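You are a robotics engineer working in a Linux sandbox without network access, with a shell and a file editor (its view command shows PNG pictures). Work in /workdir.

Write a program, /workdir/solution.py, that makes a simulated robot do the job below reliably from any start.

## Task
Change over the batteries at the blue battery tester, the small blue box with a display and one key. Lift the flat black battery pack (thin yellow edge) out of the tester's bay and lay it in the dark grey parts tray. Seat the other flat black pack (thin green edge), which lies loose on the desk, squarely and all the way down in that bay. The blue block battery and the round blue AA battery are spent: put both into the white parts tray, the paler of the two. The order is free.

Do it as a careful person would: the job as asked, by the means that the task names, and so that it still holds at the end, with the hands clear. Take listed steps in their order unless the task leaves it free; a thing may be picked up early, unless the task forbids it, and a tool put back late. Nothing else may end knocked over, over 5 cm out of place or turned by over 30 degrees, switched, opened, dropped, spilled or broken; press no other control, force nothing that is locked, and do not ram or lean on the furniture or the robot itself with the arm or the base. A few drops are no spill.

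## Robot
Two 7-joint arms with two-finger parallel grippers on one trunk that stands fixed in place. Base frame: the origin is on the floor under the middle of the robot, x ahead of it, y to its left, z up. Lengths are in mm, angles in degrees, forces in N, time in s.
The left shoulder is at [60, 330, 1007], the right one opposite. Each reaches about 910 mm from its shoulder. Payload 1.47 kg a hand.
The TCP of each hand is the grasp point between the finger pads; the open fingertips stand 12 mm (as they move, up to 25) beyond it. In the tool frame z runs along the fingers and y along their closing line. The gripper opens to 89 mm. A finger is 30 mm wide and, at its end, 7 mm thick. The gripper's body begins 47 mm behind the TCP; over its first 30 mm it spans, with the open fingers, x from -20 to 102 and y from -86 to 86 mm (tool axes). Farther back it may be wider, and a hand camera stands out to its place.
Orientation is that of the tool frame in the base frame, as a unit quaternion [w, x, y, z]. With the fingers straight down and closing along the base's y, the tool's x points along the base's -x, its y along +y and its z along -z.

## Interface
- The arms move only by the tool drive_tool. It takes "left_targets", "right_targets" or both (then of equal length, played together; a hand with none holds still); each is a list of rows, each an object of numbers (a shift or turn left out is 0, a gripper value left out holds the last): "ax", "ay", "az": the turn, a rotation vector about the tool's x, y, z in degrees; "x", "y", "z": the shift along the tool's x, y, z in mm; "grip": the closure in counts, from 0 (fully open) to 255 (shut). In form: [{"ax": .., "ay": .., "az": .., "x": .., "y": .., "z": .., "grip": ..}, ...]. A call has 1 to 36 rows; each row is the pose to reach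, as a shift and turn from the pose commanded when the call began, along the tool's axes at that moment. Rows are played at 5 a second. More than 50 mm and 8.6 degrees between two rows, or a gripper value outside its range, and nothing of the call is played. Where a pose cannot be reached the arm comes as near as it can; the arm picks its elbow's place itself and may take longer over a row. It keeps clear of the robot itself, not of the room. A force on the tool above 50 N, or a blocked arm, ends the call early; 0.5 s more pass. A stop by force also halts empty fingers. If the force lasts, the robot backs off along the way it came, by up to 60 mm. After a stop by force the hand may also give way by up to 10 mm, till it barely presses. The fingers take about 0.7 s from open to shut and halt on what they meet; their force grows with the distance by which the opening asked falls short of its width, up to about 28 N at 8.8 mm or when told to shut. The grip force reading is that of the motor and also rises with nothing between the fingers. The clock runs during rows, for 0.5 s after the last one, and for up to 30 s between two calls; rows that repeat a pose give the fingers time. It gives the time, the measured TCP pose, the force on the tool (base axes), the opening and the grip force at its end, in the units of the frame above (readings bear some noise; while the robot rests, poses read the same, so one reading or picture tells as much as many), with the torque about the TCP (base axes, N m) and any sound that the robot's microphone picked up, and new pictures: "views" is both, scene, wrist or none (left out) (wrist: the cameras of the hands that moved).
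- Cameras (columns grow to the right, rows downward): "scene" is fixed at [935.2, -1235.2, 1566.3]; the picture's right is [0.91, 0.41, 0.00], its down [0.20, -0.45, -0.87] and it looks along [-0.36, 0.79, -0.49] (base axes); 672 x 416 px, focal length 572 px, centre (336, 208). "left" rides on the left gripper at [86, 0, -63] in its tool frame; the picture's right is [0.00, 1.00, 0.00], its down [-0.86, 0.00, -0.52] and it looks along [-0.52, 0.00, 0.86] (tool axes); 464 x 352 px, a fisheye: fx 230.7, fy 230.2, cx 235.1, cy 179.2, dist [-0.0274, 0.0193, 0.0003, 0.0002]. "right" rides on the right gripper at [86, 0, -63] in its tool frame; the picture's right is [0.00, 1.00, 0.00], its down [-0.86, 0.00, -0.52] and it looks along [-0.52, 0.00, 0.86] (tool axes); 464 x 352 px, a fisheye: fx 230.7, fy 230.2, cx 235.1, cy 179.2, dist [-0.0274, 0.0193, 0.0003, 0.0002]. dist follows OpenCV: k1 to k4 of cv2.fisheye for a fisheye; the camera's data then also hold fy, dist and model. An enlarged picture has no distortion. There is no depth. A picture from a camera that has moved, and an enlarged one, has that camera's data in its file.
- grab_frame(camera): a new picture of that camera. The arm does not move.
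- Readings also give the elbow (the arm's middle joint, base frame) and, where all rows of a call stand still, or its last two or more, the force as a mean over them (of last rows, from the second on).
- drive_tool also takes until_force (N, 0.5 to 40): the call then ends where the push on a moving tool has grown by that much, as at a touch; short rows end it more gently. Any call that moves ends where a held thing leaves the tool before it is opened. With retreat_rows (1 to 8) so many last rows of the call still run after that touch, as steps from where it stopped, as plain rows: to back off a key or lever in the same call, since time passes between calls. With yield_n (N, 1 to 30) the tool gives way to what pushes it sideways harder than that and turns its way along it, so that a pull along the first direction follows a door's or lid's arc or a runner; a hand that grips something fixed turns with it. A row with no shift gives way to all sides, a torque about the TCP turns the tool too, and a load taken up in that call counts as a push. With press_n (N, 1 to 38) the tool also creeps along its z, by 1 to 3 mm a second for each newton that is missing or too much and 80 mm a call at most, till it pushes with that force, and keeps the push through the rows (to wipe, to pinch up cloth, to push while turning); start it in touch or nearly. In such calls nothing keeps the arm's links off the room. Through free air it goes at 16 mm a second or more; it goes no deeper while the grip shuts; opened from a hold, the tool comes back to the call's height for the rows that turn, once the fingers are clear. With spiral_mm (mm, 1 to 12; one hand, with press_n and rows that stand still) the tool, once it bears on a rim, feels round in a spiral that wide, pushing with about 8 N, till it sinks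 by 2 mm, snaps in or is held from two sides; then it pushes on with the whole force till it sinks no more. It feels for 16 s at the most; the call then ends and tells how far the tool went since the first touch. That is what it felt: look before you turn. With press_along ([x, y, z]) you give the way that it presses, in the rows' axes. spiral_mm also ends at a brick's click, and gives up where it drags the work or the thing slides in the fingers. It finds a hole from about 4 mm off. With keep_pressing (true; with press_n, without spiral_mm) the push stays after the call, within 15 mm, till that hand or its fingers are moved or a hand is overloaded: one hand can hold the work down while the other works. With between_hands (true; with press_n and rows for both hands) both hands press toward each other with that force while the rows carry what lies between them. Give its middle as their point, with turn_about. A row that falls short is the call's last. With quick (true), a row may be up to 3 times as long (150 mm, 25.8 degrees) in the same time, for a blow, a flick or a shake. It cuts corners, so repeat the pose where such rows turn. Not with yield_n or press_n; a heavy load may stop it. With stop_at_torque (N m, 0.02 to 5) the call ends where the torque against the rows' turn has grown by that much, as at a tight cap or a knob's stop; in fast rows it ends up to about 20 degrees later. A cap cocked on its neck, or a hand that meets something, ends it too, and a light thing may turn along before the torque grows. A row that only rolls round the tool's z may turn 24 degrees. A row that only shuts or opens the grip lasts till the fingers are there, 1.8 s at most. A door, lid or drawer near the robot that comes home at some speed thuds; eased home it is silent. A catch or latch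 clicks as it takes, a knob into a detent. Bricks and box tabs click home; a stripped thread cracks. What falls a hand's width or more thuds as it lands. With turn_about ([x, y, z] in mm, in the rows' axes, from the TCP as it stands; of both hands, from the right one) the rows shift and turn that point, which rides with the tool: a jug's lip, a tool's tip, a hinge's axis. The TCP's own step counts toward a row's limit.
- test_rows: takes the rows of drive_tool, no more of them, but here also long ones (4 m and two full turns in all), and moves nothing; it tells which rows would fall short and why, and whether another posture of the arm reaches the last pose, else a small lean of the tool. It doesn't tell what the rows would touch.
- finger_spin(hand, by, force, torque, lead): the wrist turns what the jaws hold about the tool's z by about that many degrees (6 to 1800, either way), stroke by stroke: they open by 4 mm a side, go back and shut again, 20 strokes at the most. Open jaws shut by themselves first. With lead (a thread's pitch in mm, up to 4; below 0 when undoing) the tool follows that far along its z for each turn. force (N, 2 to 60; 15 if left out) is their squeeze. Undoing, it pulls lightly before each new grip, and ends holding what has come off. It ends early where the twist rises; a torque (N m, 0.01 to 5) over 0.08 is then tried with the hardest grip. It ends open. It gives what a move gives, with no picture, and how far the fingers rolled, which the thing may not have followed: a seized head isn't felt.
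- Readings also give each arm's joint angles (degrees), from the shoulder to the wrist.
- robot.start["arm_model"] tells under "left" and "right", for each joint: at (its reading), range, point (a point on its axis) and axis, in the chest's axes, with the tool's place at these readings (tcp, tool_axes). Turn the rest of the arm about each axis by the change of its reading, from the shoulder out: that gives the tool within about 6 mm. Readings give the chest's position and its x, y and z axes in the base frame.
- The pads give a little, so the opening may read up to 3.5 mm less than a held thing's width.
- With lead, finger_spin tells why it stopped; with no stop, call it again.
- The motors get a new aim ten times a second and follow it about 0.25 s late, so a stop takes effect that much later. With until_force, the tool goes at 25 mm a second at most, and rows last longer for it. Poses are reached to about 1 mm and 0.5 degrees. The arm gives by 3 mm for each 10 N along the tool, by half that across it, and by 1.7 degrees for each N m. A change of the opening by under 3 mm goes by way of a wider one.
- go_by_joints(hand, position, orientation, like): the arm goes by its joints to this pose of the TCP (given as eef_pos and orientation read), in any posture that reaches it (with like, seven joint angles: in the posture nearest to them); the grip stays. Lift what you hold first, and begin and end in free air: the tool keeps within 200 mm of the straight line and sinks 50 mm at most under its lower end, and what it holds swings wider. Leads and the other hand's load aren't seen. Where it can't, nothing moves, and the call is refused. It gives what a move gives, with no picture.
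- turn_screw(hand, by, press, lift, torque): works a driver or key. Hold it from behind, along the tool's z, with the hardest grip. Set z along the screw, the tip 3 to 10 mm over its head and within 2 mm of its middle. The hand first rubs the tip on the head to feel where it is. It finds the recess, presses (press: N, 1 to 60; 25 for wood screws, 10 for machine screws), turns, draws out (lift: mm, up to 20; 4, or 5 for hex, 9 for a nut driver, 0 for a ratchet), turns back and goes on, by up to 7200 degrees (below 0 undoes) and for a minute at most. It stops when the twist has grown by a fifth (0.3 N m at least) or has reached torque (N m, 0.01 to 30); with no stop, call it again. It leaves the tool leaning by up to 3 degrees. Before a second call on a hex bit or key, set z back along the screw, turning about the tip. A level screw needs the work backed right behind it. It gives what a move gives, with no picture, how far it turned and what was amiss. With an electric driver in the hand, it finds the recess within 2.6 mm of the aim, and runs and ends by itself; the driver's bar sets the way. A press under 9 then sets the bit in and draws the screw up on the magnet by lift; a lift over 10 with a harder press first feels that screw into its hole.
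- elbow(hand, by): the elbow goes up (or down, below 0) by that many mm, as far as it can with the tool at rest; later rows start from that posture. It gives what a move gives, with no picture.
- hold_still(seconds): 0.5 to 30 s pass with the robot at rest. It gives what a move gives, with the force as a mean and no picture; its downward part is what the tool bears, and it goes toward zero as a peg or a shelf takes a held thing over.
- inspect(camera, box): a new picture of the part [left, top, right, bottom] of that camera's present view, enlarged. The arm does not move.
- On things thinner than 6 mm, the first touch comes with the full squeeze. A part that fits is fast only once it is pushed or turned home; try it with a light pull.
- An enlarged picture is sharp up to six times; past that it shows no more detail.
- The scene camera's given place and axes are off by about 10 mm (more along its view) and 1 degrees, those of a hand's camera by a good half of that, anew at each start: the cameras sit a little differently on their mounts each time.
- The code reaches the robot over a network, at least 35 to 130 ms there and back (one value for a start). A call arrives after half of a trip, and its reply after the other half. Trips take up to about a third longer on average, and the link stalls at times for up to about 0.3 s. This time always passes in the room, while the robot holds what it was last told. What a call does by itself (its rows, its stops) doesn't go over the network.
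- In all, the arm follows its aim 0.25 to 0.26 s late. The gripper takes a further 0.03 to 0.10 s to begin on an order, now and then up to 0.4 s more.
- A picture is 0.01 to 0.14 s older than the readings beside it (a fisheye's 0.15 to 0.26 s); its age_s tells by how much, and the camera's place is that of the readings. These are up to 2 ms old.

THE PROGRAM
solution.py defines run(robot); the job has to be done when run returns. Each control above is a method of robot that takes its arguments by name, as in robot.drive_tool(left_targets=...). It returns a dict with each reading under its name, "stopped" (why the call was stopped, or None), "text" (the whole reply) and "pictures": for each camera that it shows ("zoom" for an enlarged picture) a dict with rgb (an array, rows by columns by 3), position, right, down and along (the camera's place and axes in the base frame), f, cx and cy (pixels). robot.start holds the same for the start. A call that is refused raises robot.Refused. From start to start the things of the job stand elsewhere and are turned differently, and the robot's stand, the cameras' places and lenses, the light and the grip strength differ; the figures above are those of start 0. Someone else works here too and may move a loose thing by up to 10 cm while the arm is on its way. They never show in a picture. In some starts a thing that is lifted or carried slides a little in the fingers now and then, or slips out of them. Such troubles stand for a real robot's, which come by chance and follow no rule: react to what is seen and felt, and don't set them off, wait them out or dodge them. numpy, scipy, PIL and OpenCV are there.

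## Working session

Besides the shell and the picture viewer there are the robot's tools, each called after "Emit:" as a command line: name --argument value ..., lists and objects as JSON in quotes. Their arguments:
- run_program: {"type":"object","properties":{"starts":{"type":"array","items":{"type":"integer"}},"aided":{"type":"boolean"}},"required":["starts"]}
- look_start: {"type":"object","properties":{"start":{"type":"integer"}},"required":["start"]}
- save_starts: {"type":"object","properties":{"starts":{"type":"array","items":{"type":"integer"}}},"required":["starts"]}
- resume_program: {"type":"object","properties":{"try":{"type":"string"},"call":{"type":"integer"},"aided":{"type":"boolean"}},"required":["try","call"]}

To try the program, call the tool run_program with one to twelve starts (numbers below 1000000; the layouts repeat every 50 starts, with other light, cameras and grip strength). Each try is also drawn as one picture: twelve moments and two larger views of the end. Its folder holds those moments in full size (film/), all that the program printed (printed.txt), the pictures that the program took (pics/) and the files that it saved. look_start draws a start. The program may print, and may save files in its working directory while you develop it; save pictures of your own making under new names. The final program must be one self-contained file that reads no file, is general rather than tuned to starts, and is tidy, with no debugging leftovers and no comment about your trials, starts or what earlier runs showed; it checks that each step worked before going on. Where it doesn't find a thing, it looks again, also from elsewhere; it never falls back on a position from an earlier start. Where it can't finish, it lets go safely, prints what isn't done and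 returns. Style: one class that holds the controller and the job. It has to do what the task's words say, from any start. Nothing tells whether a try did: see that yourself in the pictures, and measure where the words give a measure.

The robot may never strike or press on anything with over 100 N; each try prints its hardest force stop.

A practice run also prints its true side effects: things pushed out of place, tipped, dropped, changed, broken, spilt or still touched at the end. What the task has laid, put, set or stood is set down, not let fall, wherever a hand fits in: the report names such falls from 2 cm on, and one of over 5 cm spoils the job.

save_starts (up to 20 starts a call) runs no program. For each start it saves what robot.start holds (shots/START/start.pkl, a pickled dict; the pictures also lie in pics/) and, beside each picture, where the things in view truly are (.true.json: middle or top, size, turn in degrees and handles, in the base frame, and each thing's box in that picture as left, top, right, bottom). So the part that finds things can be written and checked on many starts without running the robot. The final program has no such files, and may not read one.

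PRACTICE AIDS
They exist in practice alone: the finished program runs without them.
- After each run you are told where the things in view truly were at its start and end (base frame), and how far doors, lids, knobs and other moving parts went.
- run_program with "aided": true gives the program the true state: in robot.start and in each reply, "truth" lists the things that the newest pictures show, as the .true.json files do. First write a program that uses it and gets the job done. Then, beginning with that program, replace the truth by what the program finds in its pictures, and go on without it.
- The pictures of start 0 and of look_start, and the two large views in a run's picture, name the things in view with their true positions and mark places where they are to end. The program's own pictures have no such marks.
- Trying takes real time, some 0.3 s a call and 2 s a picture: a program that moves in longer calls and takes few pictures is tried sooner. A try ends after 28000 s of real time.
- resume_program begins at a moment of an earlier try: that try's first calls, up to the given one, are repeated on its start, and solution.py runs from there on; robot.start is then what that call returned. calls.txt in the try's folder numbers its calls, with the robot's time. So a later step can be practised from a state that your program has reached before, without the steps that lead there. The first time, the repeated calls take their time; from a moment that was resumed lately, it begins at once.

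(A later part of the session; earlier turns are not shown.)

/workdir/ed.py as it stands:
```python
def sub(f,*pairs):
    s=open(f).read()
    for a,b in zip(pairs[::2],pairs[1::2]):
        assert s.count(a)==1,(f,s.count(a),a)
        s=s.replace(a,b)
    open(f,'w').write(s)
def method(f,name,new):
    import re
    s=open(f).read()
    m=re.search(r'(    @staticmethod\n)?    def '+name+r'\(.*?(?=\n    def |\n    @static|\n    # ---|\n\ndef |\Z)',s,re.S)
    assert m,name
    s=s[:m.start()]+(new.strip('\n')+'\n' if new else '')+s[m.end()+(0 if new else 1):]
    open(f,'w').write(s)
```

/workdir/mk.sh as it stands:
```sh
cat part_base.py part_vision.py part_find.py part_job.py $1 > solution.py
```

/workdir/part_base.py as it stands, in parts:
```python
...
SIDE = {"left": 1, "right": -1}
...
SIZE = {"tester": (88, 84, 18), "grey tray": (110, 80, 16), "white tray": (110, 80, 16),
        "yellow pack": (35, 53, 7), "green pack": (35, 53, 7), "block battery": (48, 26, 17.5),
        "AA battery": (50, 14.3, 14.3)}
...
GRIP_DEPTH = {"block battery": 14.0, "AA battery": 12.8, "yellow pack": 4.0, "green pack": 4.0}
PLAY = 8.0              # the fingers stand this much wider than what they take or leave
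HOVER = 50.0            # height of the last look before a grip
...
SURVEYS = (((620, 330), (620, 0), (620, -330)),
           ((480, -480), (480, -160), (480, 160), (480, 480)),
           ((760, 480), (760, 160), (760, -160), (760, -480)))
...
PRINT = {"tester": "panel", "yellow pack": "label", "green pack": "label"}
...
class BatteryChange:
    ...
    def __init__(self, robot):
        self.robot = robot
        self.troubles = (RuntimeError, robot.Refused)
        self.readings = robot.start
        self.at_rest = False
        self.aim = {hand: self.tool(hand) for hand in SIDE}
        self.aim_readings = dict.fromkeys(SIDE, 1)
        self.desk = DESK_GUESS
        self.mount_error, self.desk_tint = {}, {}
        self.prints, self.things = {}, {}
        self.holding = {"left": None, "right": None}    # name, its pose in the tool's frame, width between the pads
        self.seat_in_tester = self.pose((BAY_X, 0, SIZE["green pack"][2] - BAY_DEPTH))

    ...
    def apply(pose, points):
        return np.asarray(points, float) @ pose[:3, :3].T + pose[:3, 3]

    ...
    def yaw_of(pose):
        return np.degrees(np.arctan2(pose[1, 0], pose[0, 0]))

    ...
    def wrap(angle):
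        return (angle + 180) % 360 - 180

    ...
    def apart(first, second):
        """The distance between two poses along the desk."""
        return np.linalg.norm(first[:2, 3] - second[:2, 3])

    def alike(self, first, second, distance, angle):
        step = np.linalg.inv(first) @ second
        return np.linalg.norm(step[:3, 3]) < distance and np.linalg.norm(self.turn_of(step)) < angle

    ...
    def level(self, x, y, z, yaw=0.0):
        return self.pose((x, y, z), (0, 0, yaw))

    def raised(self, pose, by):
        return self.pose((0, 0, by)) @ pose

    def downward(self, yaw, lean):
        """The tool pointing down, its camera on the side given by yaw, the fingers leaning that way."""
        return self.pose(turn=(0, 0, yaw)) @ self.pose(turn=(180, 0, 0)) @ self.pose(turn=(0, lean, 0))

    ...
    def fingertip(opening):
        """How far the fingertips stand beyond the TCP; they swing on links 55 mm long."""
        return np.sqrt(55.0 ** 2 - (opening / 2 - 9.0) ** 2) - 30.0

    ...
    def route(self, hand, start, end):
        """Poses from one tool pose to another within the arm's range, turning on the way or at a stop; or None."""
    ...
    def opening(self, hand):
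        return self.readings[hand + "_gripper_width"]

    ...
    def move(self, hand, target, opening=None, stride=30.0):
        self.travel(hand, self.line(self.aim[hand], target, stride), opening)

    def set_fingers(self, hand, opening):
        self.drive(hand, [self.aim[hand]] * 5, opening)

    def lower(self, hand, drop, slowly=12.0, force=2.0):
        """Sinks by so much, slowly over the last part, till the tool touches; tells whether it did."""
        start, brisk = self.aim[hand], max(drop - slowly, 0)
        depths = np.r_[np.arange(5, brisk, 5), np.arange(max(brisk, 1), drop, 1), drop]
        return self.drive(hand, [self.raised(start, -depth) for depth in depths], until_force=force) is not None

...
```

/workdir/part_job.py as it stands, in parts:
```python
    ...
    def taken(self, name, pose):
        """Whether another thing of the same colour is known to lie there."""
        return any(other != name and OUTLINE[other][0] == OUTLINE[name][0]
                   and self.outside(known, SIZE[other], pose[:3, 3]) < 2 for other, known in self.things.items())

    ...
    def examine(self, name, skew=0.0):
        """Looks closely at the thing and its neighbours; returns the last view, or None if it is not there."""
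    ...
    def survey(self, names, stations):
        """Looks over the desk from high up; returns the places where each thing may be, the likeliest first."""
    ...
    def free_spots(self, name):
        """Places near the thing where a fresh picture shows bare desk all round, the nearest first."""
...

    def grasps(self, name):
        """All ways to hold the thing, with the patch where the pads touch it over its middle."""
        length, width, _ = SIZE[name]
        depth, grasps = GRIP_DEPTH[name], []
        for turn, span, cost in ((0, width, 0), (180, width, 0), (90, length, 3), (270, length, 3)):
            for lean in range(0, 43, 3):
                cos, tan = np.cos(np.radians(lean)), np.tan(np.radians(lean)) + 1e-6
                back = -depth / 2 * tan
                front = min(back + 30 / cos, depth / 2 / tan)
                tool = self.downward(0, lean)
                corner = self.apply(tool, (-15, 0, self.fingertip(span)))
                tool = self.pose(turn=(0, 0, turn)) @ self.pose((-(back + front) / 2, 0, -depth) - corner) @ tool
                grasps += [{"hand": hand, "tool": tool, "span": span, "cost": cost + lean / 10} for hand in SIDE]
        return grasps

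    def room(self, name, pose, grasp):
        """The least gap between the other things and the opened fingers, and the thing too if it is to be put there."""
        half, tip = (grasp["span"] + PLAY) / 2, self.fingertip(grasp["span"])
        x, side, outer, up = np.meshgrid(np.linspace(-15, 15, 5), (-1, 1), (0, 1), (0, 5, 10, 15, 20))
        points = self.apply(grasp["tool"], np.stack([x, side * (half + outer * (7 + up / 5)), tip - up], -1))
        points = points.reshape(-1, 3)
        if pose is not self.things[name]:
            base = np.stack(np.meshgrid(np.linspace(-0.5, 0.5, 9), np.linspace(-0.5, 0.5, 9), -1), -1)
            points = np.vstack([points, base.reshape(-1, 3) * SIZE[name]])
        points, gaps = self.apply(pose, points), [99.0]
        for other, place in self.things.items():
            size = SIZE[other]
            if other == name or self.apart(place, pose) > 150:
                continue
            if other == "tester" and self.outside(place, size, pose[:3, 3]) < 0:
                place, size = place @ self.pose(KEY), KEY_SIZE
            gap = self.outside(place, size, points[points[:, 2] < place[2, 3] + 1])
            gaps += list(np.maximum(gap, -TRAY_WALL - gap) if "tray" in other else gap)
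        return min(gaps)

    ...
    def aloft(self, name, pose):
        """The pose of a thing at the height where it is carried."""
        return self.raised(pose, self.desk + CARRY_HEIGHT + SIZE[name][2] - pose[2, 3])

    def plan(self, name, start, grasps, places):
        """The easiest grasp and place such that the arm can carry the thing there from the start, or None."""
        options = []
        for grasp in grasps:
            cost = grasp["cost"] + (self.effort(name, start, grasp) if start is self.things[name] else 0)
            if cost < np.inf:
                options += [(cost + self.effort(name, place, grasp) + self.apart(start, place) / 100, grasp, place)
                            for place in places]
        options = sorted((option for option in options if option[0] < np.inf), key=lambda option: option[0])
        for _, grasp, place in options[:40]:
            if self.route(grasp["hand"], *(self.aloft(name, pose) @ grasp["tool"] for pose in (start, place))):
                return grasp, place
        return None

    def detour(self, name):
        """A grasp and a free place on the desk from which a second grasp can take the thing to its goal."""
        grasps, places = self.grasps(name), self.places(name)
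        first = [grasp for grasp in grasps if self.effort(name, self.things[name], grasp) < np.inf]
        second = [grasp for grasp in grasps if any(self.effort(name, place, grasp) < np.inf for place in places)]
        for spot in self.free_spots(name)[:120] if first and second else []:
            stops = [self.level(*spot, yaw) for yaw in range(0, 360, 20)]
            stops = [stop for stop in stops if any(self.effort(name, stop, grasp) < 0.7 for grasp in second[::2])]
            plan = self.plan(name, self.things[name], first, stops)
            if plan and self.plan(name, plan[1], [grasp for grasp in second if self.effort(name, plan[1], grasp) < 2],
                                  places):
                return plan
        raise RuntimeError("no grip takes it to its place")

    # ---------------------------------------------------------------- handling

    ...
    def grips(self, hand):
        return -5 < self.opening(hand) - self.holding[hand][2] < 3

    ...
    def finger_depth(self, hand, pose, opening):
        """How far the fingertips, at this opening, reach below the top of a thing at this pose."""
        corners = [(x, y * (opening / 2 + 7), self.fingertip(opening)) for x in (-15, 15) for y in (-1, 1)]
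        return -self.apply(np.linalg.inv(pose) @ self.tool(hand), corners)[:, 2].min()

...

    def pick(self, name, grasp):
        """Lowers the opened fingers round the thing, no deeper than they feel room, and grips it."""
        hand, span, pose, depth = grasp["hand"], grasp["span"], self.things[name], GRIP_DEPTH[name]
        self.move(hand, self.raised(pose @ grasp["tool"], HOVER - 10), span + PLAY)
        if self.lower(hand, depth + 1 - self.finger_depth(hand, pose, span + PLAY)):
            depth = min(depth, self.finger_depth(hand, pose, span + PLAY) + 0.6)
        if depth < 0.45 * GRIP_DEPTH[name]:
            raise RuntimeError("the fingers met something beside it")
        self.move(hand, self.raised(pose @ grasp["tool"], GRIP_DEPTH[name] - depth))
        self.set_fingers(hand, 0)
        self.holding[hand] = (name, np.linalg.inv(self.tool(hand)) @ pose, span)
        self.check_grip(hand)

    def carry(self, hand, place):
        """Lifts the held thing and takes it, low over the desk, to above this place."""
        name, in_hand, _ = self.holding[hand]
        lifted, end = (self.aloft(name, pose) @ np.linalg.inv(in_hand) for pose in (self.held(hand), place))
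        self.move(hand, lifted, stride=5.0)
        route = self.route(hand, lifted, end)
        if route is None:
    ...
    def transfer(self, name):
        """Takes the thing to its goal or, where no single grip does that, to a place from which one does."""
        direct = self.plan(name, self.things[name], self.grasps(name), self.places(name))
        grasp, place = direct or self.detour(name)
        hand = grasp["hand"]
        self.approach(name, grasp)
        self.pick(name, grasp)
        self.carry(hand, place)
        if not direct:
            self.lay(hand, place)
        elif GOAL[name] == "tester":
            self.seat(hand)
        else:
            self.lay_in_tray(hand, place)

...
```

```bash
cd /workdir; ls runs/012_start96; grep -v -E "find |is_home|locate" runs/012_start96/log.txt | tail -90 | cut -c1-220
```

```text
calls.txt
film
film.png
log.txt
pics
printed.txt
solution.py
views.pkl
 22   31.1 fit_mount [1.1 0.6 3.7] [-0.  -0.   0.2] desk 750.48 
 47   63.2 fit_mount [-0.3  2.  -5. ] [-0.1 -0.3  0.3] desk 749.77 
 50   67.5 take_stock
 64   84.6 bring_home block battery
 73   94.4   transfer block battery
 73   94.4     plan left turn 0 lean 0 -> [659.2 346.8 768.6] yaw 43.0 tilt 0.0 
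 77   98.9     pick block battery
 79  104.2       lower 40.9 touched False F [-0.4, 1.3, 0.2] z 778.3 
 81  107.0     pick block battery w 26.5 top 767.6 depth 13.1 F [-0.4, 0.7, 0.4] q [ 7.4 50.7 -0.6 73.1  0.6 56.3  7. ] 
 83  111.5     carry w 26.5 q [  6.7  35.2 -10.   94.8   7.4  50.5  36.5] 
 86  116.6     lower 35.5 touched True F [0.0, -0.2, 0.9] z 780.7 held [659.5 346.1 768.9] yaw 42.8 tilt 0.2 
 98  127.5 bring_home AA battery
106  133.8   transfer AA battery
106  133.8     plan left turn 180 lean 9 -> [631.2 376.8 765.4] yaw -137.1 tilt 0.0 
110  140.0     pick AA battery
112  146.2       lower 41.6 touched True F [0.5, -0.2, 0.4] z 777.1 
114  149.2     pick AA battery w 14.3 top 764.4 depth 13.2 F [-0.3, -0.1, 0.2] q [ 10.   63.7   5.7  50.6   4.1  64.  -82.5] 
116  154.6     STOP stopped in row 13 (left hand): the held thing left the tool; the commanded pose is now the measured one
116  154.6     -> transfer raised RuntimeError('stopped in row 13 (left hand): the held thing left the tool; the commanded pose is now the measured one')
116  154.6   recover
129  168.4   transfer AA battery
129  168.4     plan left turn 180 lean 0 -> [631.3 377.9 765.4] yaw -137.7 tilt 0.0 
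133  173.7     pick AA battery
135  179.0       lower 40.4 touched False F [1.0, 0.3, 0.5] z 776.9 
137  181.8     pick AA battery w 14.7 top 764.4 depth 12.4 F [-0.3, 0.6, 0.4] q [  8.2  49.3   1.4  76.   -1.6  54.7 -34.8] 
139  187.4     carry w 14.7 q [ 10.   31.4 -16.7 102.6  11.7  47.5  29.8] 
142  192.4     lower 35.7 touched True F [-1.0, 1.0, -0.7] z 778.2 held [631.4 378.2 765.5] yaw -137.9 tilt 0.4 
152  200.7 bring_home yellow pack
161  210.1   transfer yellow pack
161  210.1     plan right turn 0 lean 33 -> [ 678.7 -401.5  758.1] yaw -66.0 tilt 0.0 
165  215.2     pick yellow pack
167  221.1       lower 42.1 touched True F [0.4, -0.3, 0.0] z 793.6 
169  223.9     pick yellow pack w 52.3 top 771.0 depth 2.3 F [0.1, -0.7, 1.6] q [ 27.8  69.4 -12.5  50.   -4.8  31.   30.1] 
171  228.1     STOP stopped in row 11 (right hand): the held thing left the tool; the commanded pose is now the measured one
171  228.1     -> transfer raised RuntimeError('stopped in row 11 (right hand): the held thing left the tool; the commanded pose is now the measured one')
171  228.1   recover
182  239.1   transfer yellow pack
182  239.1     plan right turn 0 lean 6 -> [ 678.4 -401.4  758.1] yaw -32.2 tilt 0.0 
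186  244.0     pick yellow pack
188  249.6       lower 43.0 touched False F [-1.4, 0.5, 0.5] z 773.4 
190  252.7     pick yellow pack w 52.6 top 757.2 depth 3.6 F [-0.1, 0.4, 0.5] q [11.2 59.2 -3.5 59.1 -2.1 58.1 54.8] 
192  257.1     STOP stopped in row 8 (right hand): the held thing left the tool; the commanded pose is now the measured one
192  257.1     -> transfer raised RuntimeError('stopped in row 8 (right hand): the held thing left the tool; the commanded pose is now the measured one')
192  257.1   recover
205  271.2   transfer yellow pack
205  271.2     plan right turn 0 lean 0 -> [ 678.8 -401.5  758.1] yaw -32.2 tilt 0.0 
209  276.3     pick yellow pack
211  281.9       lower 42.9 touched False F [0.3, 0.0, 0.0] z 772.2 
213  284.7     pick yellow pack w 52.8 top 757.4 depth 4.8 F [-1.2, 0.0, -1.0] q [ 3.6 51.6 -0.9 72.1  0.6 56.4 40.2] 
215  288.8     carry w 52.8 q [-5.2 39.5 -1.4 87.5  0.3 53.1 25.5] 
218  293.8     lower 37.2 touched True F [0.5, -0.3, -0.1] z 776.4 held [ 679.6 -401.4  758.8] yaw -32.2 tilt 0.2 
228  302.3 bring_home green pack
236  309.6   transfer green pack
236  309.6     plan None 
236  309.6     detour green pack
239  312.5       plan right turn 0 lean 0 -> [ 671.9 -240.8  757.1] yaw 80.0 tilt 0.0 
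239  312.5       plan None 
239  312.5       plan right turn 0 lean 0 -> [ 651.9 -240.8  757.1] yaw -80.0 tilt 0.0 
239  312.5       plan right turn 0 lean 33 -> [832.2 -53.6 771.2] yaw -0.7 tilt 0.0 
239  312.5     detour right turn 0 lean 0 -> [ 651.9 -240.8  757.1] yaw -80.0 tilt 0.0 
243  316.7     pick green pack
245  322.3       lower 43.4 touched False F [0.4, 0.7, -0.1] z 771.7 
247  325.1     pick green pack w 53.0 top 757.1 depth 3.3 F [-0.3, -0.1, 1.4] q [  8.4  40.2   0.   92.3  -0.1  47.5 -19.6] 
249  331.5     carry w 53.0 q [ 24.9  36.9 -20.   94.7  15.1  51.4  78.9] 
250  335.4     lower 35.5 touched True F [-0.1, 1.1, 0.5] z 776.2 held [ 652.2 -240.8  757.3] yaw -80.0 tilt 0.2 
263  351.3   transfer green pack
263  351.3     plan right turn 0 lean 33 -> [832.1 -53.7 771.3] yaw -0.7 tilt 0.0 
268  360.9     pick green pack
270  366.5       lower 43.2 touched False F [0.2, 0.2, 0.2] z 776.5 
272  369.3     pick green pack w 52.9 top 757.0 depth 5.5 F [-0.5, 0.4, -0.6] q [ 28.7  43.5 -12.7  91.1 -29.4  55.6 117.9] 
274  374.9     STOP stopped in row 13 (right hand): the held thing left the tool; the commanded pose is now the measured one
274  374.9     -> transfer raised RuntimeError('stopped in row 13 (right hand): the held thing left the tool; the commanded pose is now the measured one')
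274  374.9   recover
283  383.4 bring_home block battery
292  392.5 bring_home AA battery
298  395.1 bring_home yellow pack
305  401.1 bring_home green pack
311  405.0 recover
311  405.0 recover
312  408.3 end 97 pictures
```

View /workdir/start0/pics/000_scene.png

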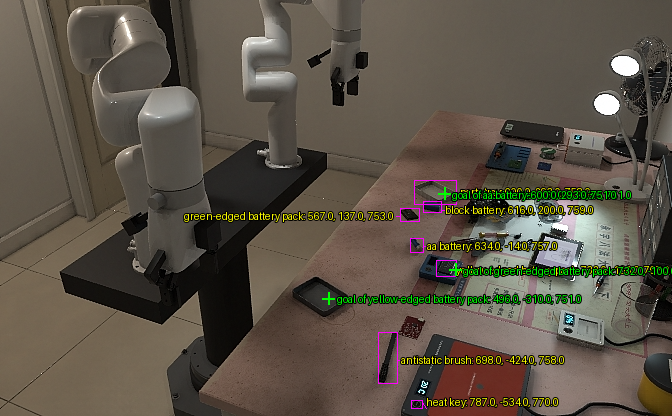

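```bash
cd /workdir && awk '$1>=263 && $1<=312' runs/012_start96/log.txt | cut -c1-220; sed -n '268,290p' runs/012_start96/calls.txt | cut -c1-200; cat runs/012_start96/printed.txt | cut -c1-300
```

```text
263  351.3     locate #75 l green pack 20 [ 652.6 -242.2  756.3] yaw -80.0 tilt 0.0 true [652.0, -242.0, 753.0] yaw -170.0 tilt 0 z [750.0, 757.0] 
263  351.3   is_home green pack False 
263  351.3   transfer green pack
263  351.3     plan right turn 0 lean 33 -> [832.1 -53.7 771.3] yaw -0.7 tilt 0.0 
268  360.9     locate #76 r green pack 15 [ 651.8 -243.1  757. ] yaw -80.0 tilt 0.0 true [652.0, -242.0, 753.0] yaw -170.0 tilt 0 z [750.0, 757.0] 
268  360.9     pick green pack
270  366.5       lower 43.2 touched False F [0.2, 0.2, 0.2] z 776.5 
272  369.3     pick green pack w 52.9 top 757.0 depth 5.5 F [-0.5, 0.4, -0.6] q [ 28.7  43.5 -12.7  91.1 -29.4  55.6 117.9] 
274  374.9     STOP stopped in row 13 (right hand): the held thing left the tool; the commanded pose is now the measured one
274  374.9     -> transfer raised RuntimeError('stopped in row 13 (right hand): the held thing left the tool; the commanded pose is now the measured one')
274  374.9   recover
276  378.6   find tester
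280  383.4     locate #77 r green pack 15 [832.5 -53.1 771.3] yaw 0.5 tilt 0.0 true [833.0, -52.0, 767.0] yaw -89.0 tilt 0 z [764.0, 771.0] 
280  383.4     locate #77 r tester 15 [820.2 -53.4 767.8] yaw -0.7 tilt 0.0 true [820.0, -52.0, 759.0] yaw -91.0 tilt 0 z [750.0, 768.0] 
281  383.4     locate #78 r tester 20 [820.  -53.7 768.4] yaw -0.6 tilt 0.0 true [820.0, -52.0, 759.0] yaw -91.0 tilt 0 z [750.0, 768.0] 
281  383.4   find green pack
282  383.4     locate #79 r tester 15 [820.1 -53.4 768.1] yaw -0.7 tilt 0.0 true [820.0, -52.0, 759.0] yaw -91.0 tilt 0 z [750.0, 768.0] 
282  383.4     locate #79 r green pack 15 [832.4 -53.1 771.4] yaw 0.5 tilt 0.0 true [833.0, -52.0, 767.0] yaw -89.0 tilt 0 z [764.0, 771.0] 
283  383.4     locate #80 r green pack 20 [832.2 -53.4 771.3] yaw 0.4 tilt 0.0 true [833.0, -52.0, 767.0] yaw -89.0 tilt 0 z [764.0, 771.0] 
283  383.4   is_home green pack True 
283  383.4 bring_home block battery
283  383.4   find white tray
287  389.9     locate #81 l block battery 15 [660.2 344.8 767.6] yaw 42.6 tilt 0.0 true [658.0, 344.0, 760.0] yaw -47.0 tilt 90 z [751.0, 769.0] 
287  389.9     locate #81 l AA battery 15 [626.8 367.7 764.4] yaw 39.4 tilt 0.0 true [635.0, 375.0, 759.0] yaw -138.0 tilt 13 z [750.0, 767.0] 
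287  389.9     locate #81 l white tray 15 [646.9 360.2 766.1] yaw 133.0 tilt 0.0 true [647.0, 360.0, 751.0] yaw -47.0 tilt None z None 
288  389.9     locate #82 l white tray 20 [646.7 360.2 766.1] yaw 133.0 tilt 0.0 true [647.0, 360.0, 751.0] yaw -47.0 tilt None z None 
288  389.9   find block battery
291  392.5     locate #83 l white tray 15 [647.4 360.3 766.1] yaw 132.9 tilt 0.0 true [647.0, 360.0, 751.0] yaw -47.0 tilt None z None 
291  392.5     locate #83 l AA battery 15 [627.4 366.9 764.4] yaw 41.8 tilt 0.0 true [635.0, 375.0, 759.0] yaw -138.0 tilt 13 z [750.0, 767.0] 
291  392.5     locate #83 l block battery 15 [660.3 344.8 767.6] yaw 42.7 tilt 0.0 true [658.0, 344.0, 760.0] yaw -47.0 tilt 90 z [751.0, 769.0] 
292  392.5     locate #84 l block battery 20 [660.1 344.8 767.6] yaw 42.5 tilt 0.0 true [658.0, 344.0, 760.0] yaw -47.0 tilt 90 z [751.0, 769.0] 
292  392.5   is_home block battery True 
292  392.5 bring_home AA battery
292  392.5   find white tray
295  395.1     locate #85 l block battery 15 [660.3 344.8 767.6] yaw 42.9 tilt 0.0 true [658.0, 344.0, 760.0] yaw -47.0 tilt 90 z [751.0, 769.0] 
295  395.1     locate #85 l AA battery 15 [634.7 373.5 764.4] yaw -138.8 tilt 0.0 true [635.0, 375.0, 759.0] yaw -138.0 tilt 13 z [750.0, 767.0] 
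295  395.1     locate #85 l white tray 15 [647.1 360.2 766.1] yaw 132.7 tilt 0.0 true [647.0, 360.0, 751.0] yaw -47.0 tilt None z None 
296  395.1     locate #86 l white tray 20 [646.9 360.2 766.1] yaw 133.1 tilt 0.0 true [647.0, 360.0, 751.0] yaw -47.0 tilt None z None 
296  395.1   find AA battery
297  395.1     locate #87 l white tray 15 [647.1 360.3 766.1] yaw 133.2 tilt 0.0 true [647.0, 360.0, 751.0] yaw -47.0 tilt None z None 
297  395.1     locate #87 l block battery 15 [660.3 344.9 767.6] yaw 42.2 tilt 0.0 true [658.0, 344.0, 760.0] yaw -47.0 tilt 90 z [751.0, 769.0] 
297  395.1     locate #87 l AA battery 15 [627.1 366.9 764.4] yaw 41.8 tilt 0.0 true [635.0, 375.0, 759.0] yaw -138.0 tilt 13 z [750.0, 767.0] 
298  395.1     locate #88 l AA battery 20 [626.8 367.4 764.4] yaw 39.4 tilt 0.0 true [635.0, 375.0, 759.0] yaw -138.0 tilt 13 z [750.0, 767.0] 
298  395.1   is_home AA battery True 
298  395.1 bring_home yellow pack
298  395.1   find grey tray
302  401.1     locate #89 r yellow pack 15 [ 679.8 -402.4  758.8] yaw -31.9 tilt 0.0 true [680.0, -401.0, 755.0] yaw -122.0 tilt 0 z [751.0, 758.0] 
302  401.1     locate #89 r grey tray 15 [ 678.9 -401.5  766.1] yaw 45.9 tilt 0.0 true [679.0, -400.0, 751.0] yaw -134.0 tilt None z None 
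303  401.1     locate #90 r grey tray 20 [ 678.7 -401.6  766.1] yaw 46.1 tilt 0.0 true [679.0, -400.0, 751.0] yaw -134.0 tilt None z None 
303  401.1   find yellow pack
304  401.1     locate #91 r grey tray 15 [ 679.  -401.7  766.1] yaw 45.9 tilt 0.0 true [679.0, -400.0, 751.0] yaw -134.0 tilt None z None 
304  401.1     locate #91 r yellow pack 15 [ 679.8 -402.3  759. ] yaw -31.9 tilt 0.0 true [680.0, -401.0, 755.0] yaw -122.0 tilt 0 z [751.0, 758.0] 
305  401.1     locate #92 r yellow pack 20 [ 679.5 -402.5  758.7] yaw -32.0 tilt 0.0 true [680.0, -401.0, 755.0] yaw -122.0 tilt 0 z [751.0, 758.0] 
305  401.1   is_home yellow pack True 
305  401.1 bring_home green pack
305  401.1   find tester
308  405.0     locate #93 r green pack 15 [832.6 -53.3 771.6] yaw 0.3 tilt 0.0 true [833.0, -52.0, 767.0] yaw -89.0 tilt 0 z [764.0, 771.0] 
308  405.0     locate #93 r tester 15 [820.3 -53.6 767.7] yaw -0.7 tilt 0.0 true [820.0, -52.0, 759.0] yaw -91.0 tilt 0 z [750.0, 768.0] 
309  405.0     locate #94 r tester 20 [820.1 -53.9 768.3] yaw -0.7 tilt 0.0 true [820.0, -52.0, 759.0] yaw -91.0 tilt 0 z [750.0, 768.0] 
309  405.0   find green pack
310  405.0     locate #95 r tester 15 [820.3 -53.4 767.9] yaw -0.7 tilt 0.0 true [820.0, -52.0, 759.0] yaw -91.0 tilt 0 z [750.0, 768.0] 
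310  405.0     locate #95 r green pack 15 [832.6 -53.1 771. ] yaw 0.4 tilt 0.0 true [833.0, -52.0, 767.0] yaw -89.0 tilt 0 z [764.0, 771.0] 
311  405.0     locate #96 r green pack 20 [832.4 -53.5 771.2] yaw 0.4 tilt 0.0 true [833.0, -52.0, 767.0] yaw -89.0 tilt 0 z [764.0, 771.0] 
311  405.0   is_home green pack True 
311  405.0 recover
311  405.0 recover
312  408.3 end 97 pictures
268 361.0 s inspect
269 362.1 s drive_tool
270 366.5 s drive_tool
271 367.5 s drive_tool
272 369.3 s drive_tool
273 371.5 s drive_tool
274 374.9 s drive_tool
275 377.1 s drive_tool
276 378.6 s drive_tool
277 380.6 s drive_tool
278 382.2 s go_by_joints
279 383.4 s hold_still
280 383.7 s inspect
281 384.0 s inspect
282 384.1 s inspect
283 384.4 s inspect
284 386.9 s go_by_joints
285 388.6 s go_by_joints
286 389.9 s hold_still
287 390.0 s inspect
288 390.3 s inspect
289 391.2 s go_by_joints
290 392.5 s hold_still
AA battery: stopped in row 13 (left hand): the held thing left the tool; the commanded pose is now the measured one
yellow pack: stopped in row 11 (right hand): the held thing left the tool; the commanded pose is now the measured one
yellow pack: stopped in row 8 (right hand): the held thing left the tool; the commanded pose is now the measured one
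green pack: stopped in row 13 (right hand): the held thing left the tool; the commanded pose is now the measured one
Done: all four batteries are seen in their places.
```

View /workdir/runs/012_start96/film.png

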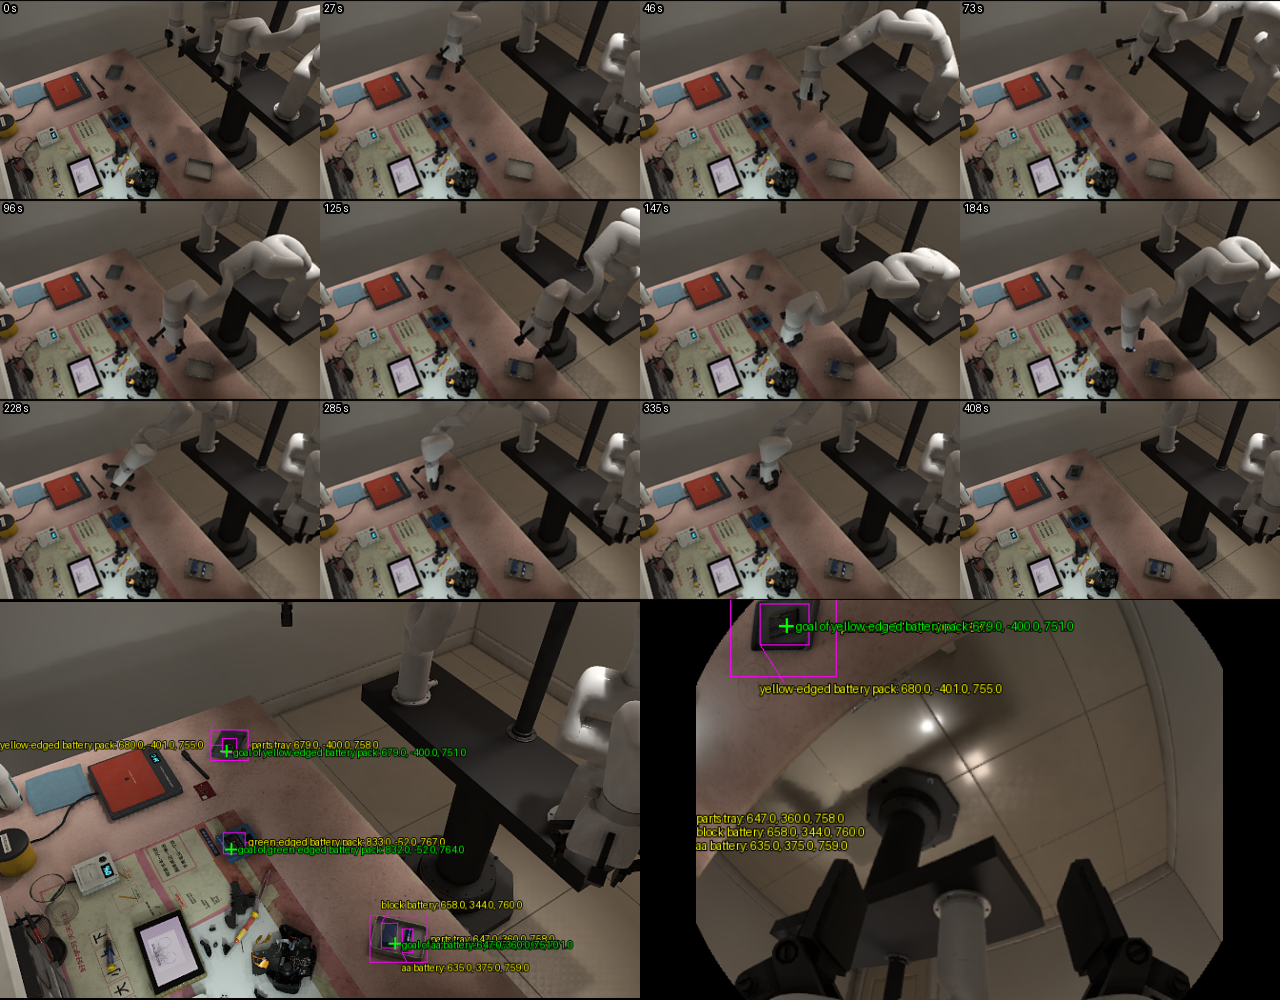

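```bash
cd /workdir && grep -E "locate.* (AA battery|yellow pack) " runs/012_start96/log.txt | awk '$1>=98 && $1<=215' | cut -c1-200 | awk 'NR%2==1'; grep -v -E "find |is_home|locate" runs/012_start91/log.txt | sed -n '28,60p' | cut -c1-200; nproc; free -g
```

```text
105  133.8     locate #33 l AA battery 15 [749.5 139.9 764.4] yaw 86.6 tilt 0.0 true [749.0, 139.0, 757.0] yaw 87.0 tilt 0 z [750.0, 764.0] 
110  140.0     locate #35 l AA battery 15 [749.5 142.6 764.4] yaw 86.8 tilt 0.0 true [749.0, 139.0, 757.0] yaw 87.0 tilt 0 z [750.0, 764.0] 
126  164.9     locate #38 l AA battery 15 NO 
129  168.4     locate #39 l AA battery 20 [709.  227.  764.4] yaw 135.3 tilt 0.0 true [709.0, 226.0, 757.0] yaw 135.0 tilt 17 z [748.0, 766.0] 
149  200.7     locate #42 l AA battery 15 [634.5 373.8 764.4] yaw -138.4 tilt 0.0 true [635.0, 375.0, 759.0] yaw -138.0 tilt 13 z [750.0, 767.0] 
152  200.7     locate #45 l AA battery 20 [634.5 374.1 764.4] yaw -138.2 tilt 0.0 true [635.0, 375.0, 759.0] yaw -138.0 tilt 13 z [750.0, 767.0] 
161  210.1     locate #49 r yellow pack 20 [831.5 -51.6 771.1] yaw -0.2 tilt 0.0 true [832.0, -50.0, 767.0] yaw -90.0 tilt 0 z [764.0, 771.0] 
181  239.1     locate #53 r yellow pack 15 [ 760.6 -229.5  756.4] yaw -44.3 tilt 0.0 true [761.0, -228.0, 753.0] yaw -134.0 tilt 0 z [750.0, 757.0] 
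186  244.0     locate #55 r yellow pack 15 [ 760.  -229.4  757.2] yaw -44.3 tilt 0.0 true [761.0, -228.0, 753.0] yaw -134.0 tilt 0 z [750.0, 757.0] 
202  267.4     locate #58 r yellow pack 15 NO 
205  271.2     locate #59 r yellow pack 20 [ 725.  -297.1  757.6] yaw -37.7 tilt 0.0 true [725.0, -296.0, 753.0] yaw -128.0 tilt 0 z [750.0, 757.0] 
163  213.9       lower 41.9 touched True F [0.5, -0.1, 0.4] z 789.5 
165  216.7     pick yellow pack w 52.3 top 770.9 depth 2.4 F [-0.2, -0.3, 1.8] q [15.2 54.7  0.2 64.6 -1.2 57.9 16.2] 
167  221.6     carry w 52.3 q [ -2.1  21.3  20.6 119.3  -6.9  39.6 -60. ] 
170  226.8     lower 35.0 touched True F [0.9, 0.5, 0.6] z 778.9 held [ 547.8 -163.8  758.4] yaw 82.4 tilt 0.2 
180  235.7 bring_home green pack
189  245.9   transfer green pack
189  245.9     plan right turn 90 lean 9 -> [ 732.1 -149.2  770.8] yaw -0.3 tilt 0.0 
194  254.7     pick green pack
196  260.5       lower 41.5 touched False F [0.7, 0.8, -0.6] z 777.4 
198  263.3     pick green pack w 34.7 top 757.0 depth 3.8 F [-0.6, 0.1, 0.4] q [  2.3   7.3   9.4 145.  -21.7  27.1  93.6] 
200  270.7     carry w 34.7 q [ -5.3  59.6  34.2  60.8 -23.   64.  -66.9] 
200  270.7     seat right
202  272.0       see_held_pack rel [0.05, 2.67, 17.16] [-0.14, -0.4, -0.5] true [732.0, -147.0, 785.0] yaw -90.0 tilt 0 z [781.0, 788.0] 
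205  275.0       -> seat raised RuntimeError('the tester is not to be seen')
205  275.0     -> transfer raised RuntimeError('the tester is not to be seen')
205  275.0   recover
207  282.0     carry w 34.7 q [  6.2   1.7   6.7 144.5 -17.1  32.7  89.5] 
209  289.9     lower 37.2 touched True F [0.4, -1.0, 0.6] z 779.9 held [ 450.4 -257.2  757. ] yaw -153.0 tilt 0.4 
222  305.7   transfer green pack
222  305.7     plan right turn 90 lean 9 -> [ 732.1 -149.1  770.7] yaw -0.3 tilt 0.0 
227  314.4     pick green pack
229  319.7       lower 41.8 touched False F [0.2, 0.2, -0.4] z 777.4 
231  322.5     pick green pack w 34.8 top 757.0 depth 4.5 F [-0.1, -0.8, 0.6] q [  1.4   7.6  10.4 144.9 -22.4  27.   94.7] 
233  329.9     carry w 34.8 q [ -4.7  59.6  32.8  60.1 -21.4  64.2 -67.4] 
233  329.9     seat right
235  331.2       see_held_pack rel [0.64, 1.62, 18.09] [-0.03, -0.0, -0.89] true [732.0, -148.0, 786.0] yaw -91.0 tilt 0 z [782.0, 789.0] 
238  334.2       -> seat raised RuntimeError('the tester is not to be seen')
238  334.2     -> transfer raised RuntimeError('the tester is not to be seen')
238  334.2   recover
240  341.2     carry w 34.8 q [  6.8   2.1   6.1 144.9 -17.2  31.8  89.7] 
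242  349.2     lower 34.5 touched True F [-0.7, 0.0, 1.0] z 778.9 held [ 452.  -255.8  756.7] yaw -152.8 tilt 0.1 
255  365.1   transfer green pack
255  365.1     plan right turn 90 lean 9 -> [ 732.2 -149.   770.9] yaw -0.2 tilt 0.0 
2
               total        used        free      shared  buff/cache   available
Mem:               3           0           3           0           0           3
Swap:              0           0           0
```

```bash
cd /workdir && cp part_job.py v/part_job_012.py && cat > e4.py <<'EOF'
from ed import *
f='part_job.py'
method(f,'find','''
    def guesses(self, name):
        """Where to look for the thing, and from which side: at its last place, then all over the desk."""
        if name in self.things:
            known = self.things[name]
            yield from ((known, skew) for skew in (0, 50, -50))
        for stations in SURVEYS:
            poses = [pose for pose in self.survey([name], stations)[name] if not self.taken(name, pose)]
            yield from ((pose, 0) for pose in poses[:3])

    def find(self, name):
        """Looks for the thing till it is seen from close by; returns that view."""
        for guess, skew in self.guesses(name):
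            self.things[name] = guess
            view = self.examine(name, skew)
            if view is not None:
                return view
        self.things.pop(name, None)
        raise RuntimeError(f"the {name} is nowhere to be seen")
''')
method(f,'grasps','''
    def grasps(self, name):
        """All ways to hold the thing, with the patch where the pads touch it over its middle."""
        length, width, _ = SIZE[name]
        depth, grasps = GRIP_DEPTH[name], []
        for turn, span, cost in ((0, width, 0), (180, width, 0), (90, length, 3), (270, length, 3)):
            cost += 2 * self.failed_grips.count((name, span))
            for lean in range(0, 43, 3):
                cos, tan = np.cos(np.radians(lean)), np.tan(np.radians(lean)) + 1e-6
                back = -depth / 2 * tan
                front = min(back + 30 / cos, depth / 2 / tan)
                tool = self.downward(0, lean)
                corner = self.apply(tool, (-15, 0, self.fingertip(span)))
                tool = self.pose(turn=(0, 0, turn)) @ self.pose((-(back + front) / 2, 0, -depth) - corner) @ tool
                grasps += [{"hand": hand, "tool": tool, "span": span, "cost": cost + lean / 10} for hand in SIDE]
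        return grasps
''')
sub(f,'''    def room(self, name, pose, grasp):
        """The least gap between the other things and the opened fingers, and the thing too if it is to be put there."""''',
'''    def room(self, name, pose, grasp, placing):
        """The least gap between the other things and the opened fingers, and the thing too when placing it."""''',
'''        if pose is not self.things[name]:
            base''','''        if placing:
            base''')
method(f,'effort','''
    def effort(self, name, pose, grasp, placing=False):
        """How awkward it is to hold the thing so at this pose; inf where the arm cannot or there is no room.

        In the bay a pack is held by its short sides only, clear of the key and with the panel in the camera's view.
        """
        tool, tester = pose @ grasp["tool"], self.things["tester"]
        if self.apart(pose, tester @ self.seat_in_tester) < 2 and self.alike(pose, tester, 20, 4) \\
                and abs(self.wrap(self.yaw_of(tool) - self.yaw_of(tester))) > 20:
            return np.inf
        strain = self.strain(grasp["hand"], tool)
        if strain < np.inf:
            strain = max(strain, self.strain(grasp["hand"], self.raised(tool, HOVER)))
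        if strain == np.inf:
            return strain
        room = self.room(name, pose, grasp, placing)
        return strain + max(7 - room, 0) / 2 if room > 1 else np.inf

    def usable(self, name, pose, grasps):
        """The grasps that can take the thing at this pose, the effort added to their cost."""
        rated = [dict(grasp, cost=grasp["cost"] + self.effort(name, pose, grasp)) for grasp in grasps]
        return [grasp for grasp in rated if grasp["cost"] < np.inf]
''')
method(f,'plan','''
    def plan(self, name, start, grasps, places):
        """The easiest grasp and place such that the arm can carry the thing there from the start, or None."""
        options = [(grasp["cost"] + self.effort(name, place, grasp, placing=True) + self.apart(start, place) / 100,
                    grasp, place) for grasp in grasps for place in places]
        options = sorted((option for option in options if option[0] < np.inf), key=lambda option: option[0])
        for _, grasp, place in options[:40]:
            if self.route(grasp["hand"], *(self.aloft(name, pose) @ grasp["tool"] for pose in (start, place))):
                return grasp, place
        return None
''')
method(f,'detour','''
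    def detour(self, name):
        """A grasp and a free place on the desk from which a second grasp can take the thing to its goal."""
        start, grasps, places = self.things[name], self.grasps(name), self.places(name)
        first = self.usable(name, start, grasps)
        second = [grasp for grasp in grasps
                  if any(self.effort(name, place, grasp, placing=True) < np.inf for place in places)]
        for spot in self.free_spots(name)[:120] if first and second else []:
            stops = [self.level(*spot, yaw) for yaw in range(0, 360, 20)]
            stops = [stop for stop in stops if any(self.effort(name, stop, grasp) < 0.7 for grasp in second[::2])]
            plan = self.plan(name, start, first, stops)
            if plan and self.plan(name, plan[1], self.usable(name, plan[1], second), places):
                return plan
        raise RuntimeError("no grip takes it to its place")
''')
method(f,'pick','''
    def pick(self, name, grasp):
        """Lowers the opened fingers round the thing, no deeper than they feel room, and grips it."""
        hand, span, pose, depth = grasp["hand"], grasp["span"], self.things[name], GRIP_DEPTH[name]
        self.move(hand, self.raised(pose @ grasp["tool"], HOVER - 10), span + PLAY)
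        if self.lower(hand, depth + 1 - self.finger_depth(hand, pose, span + PLAY)):
            depth = min(depth, self.finger_depth(hand, pose, span + PLAY) + 0.6)
        if depth < 0.45 * GRIP_DEPTH[name]:
            self.failed_grips.append((name, span))
            raise RuntimeError("the fingers met something beside it")
        self.move(hand, self.raised(pose @ grasp["tool"], GRIP_DEPTH[name] - depth))
        self.set_fingers(hand, 0)
        if name not in PRINT and self.opening(hand) > SIZE[name][2] - 4:
            span = min(span, self.opening(hand))    # it may lie on another side than it seems to
        self.holding[hand] = (name, np.linalg.inv(self.tool(hand)) @ pose, span)
        if not self.grips(hand):
            self.failed_grips.append((name, grasp["span"]))
            raise RuntimeError("the fingers have missed it")
''')
sub(f,'''        direct = self.plan(name, self.things[name], self.grasps(name), self.places(name))
''','''        start = self.things[name]
        direct = self.plan(name, start, self.usable(name, start, self.grasps(name)), self.places(name))
''')
sub('part_base.py','''        self.seat_in_tester =''','''        self.failed_grips = []                          # name, width between the pads
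        self.seat_in_tester =''')
EOF
python3 e4.py && sh mk.sh dev_log.py && python3 -c "import solution" && awk 'length>120{print FILENAME": "FNR": "length}' part_*.py
```

```text
part_base.py: 236: 121
part_find.py: 187: 122
part_job.py: 17: 121
```

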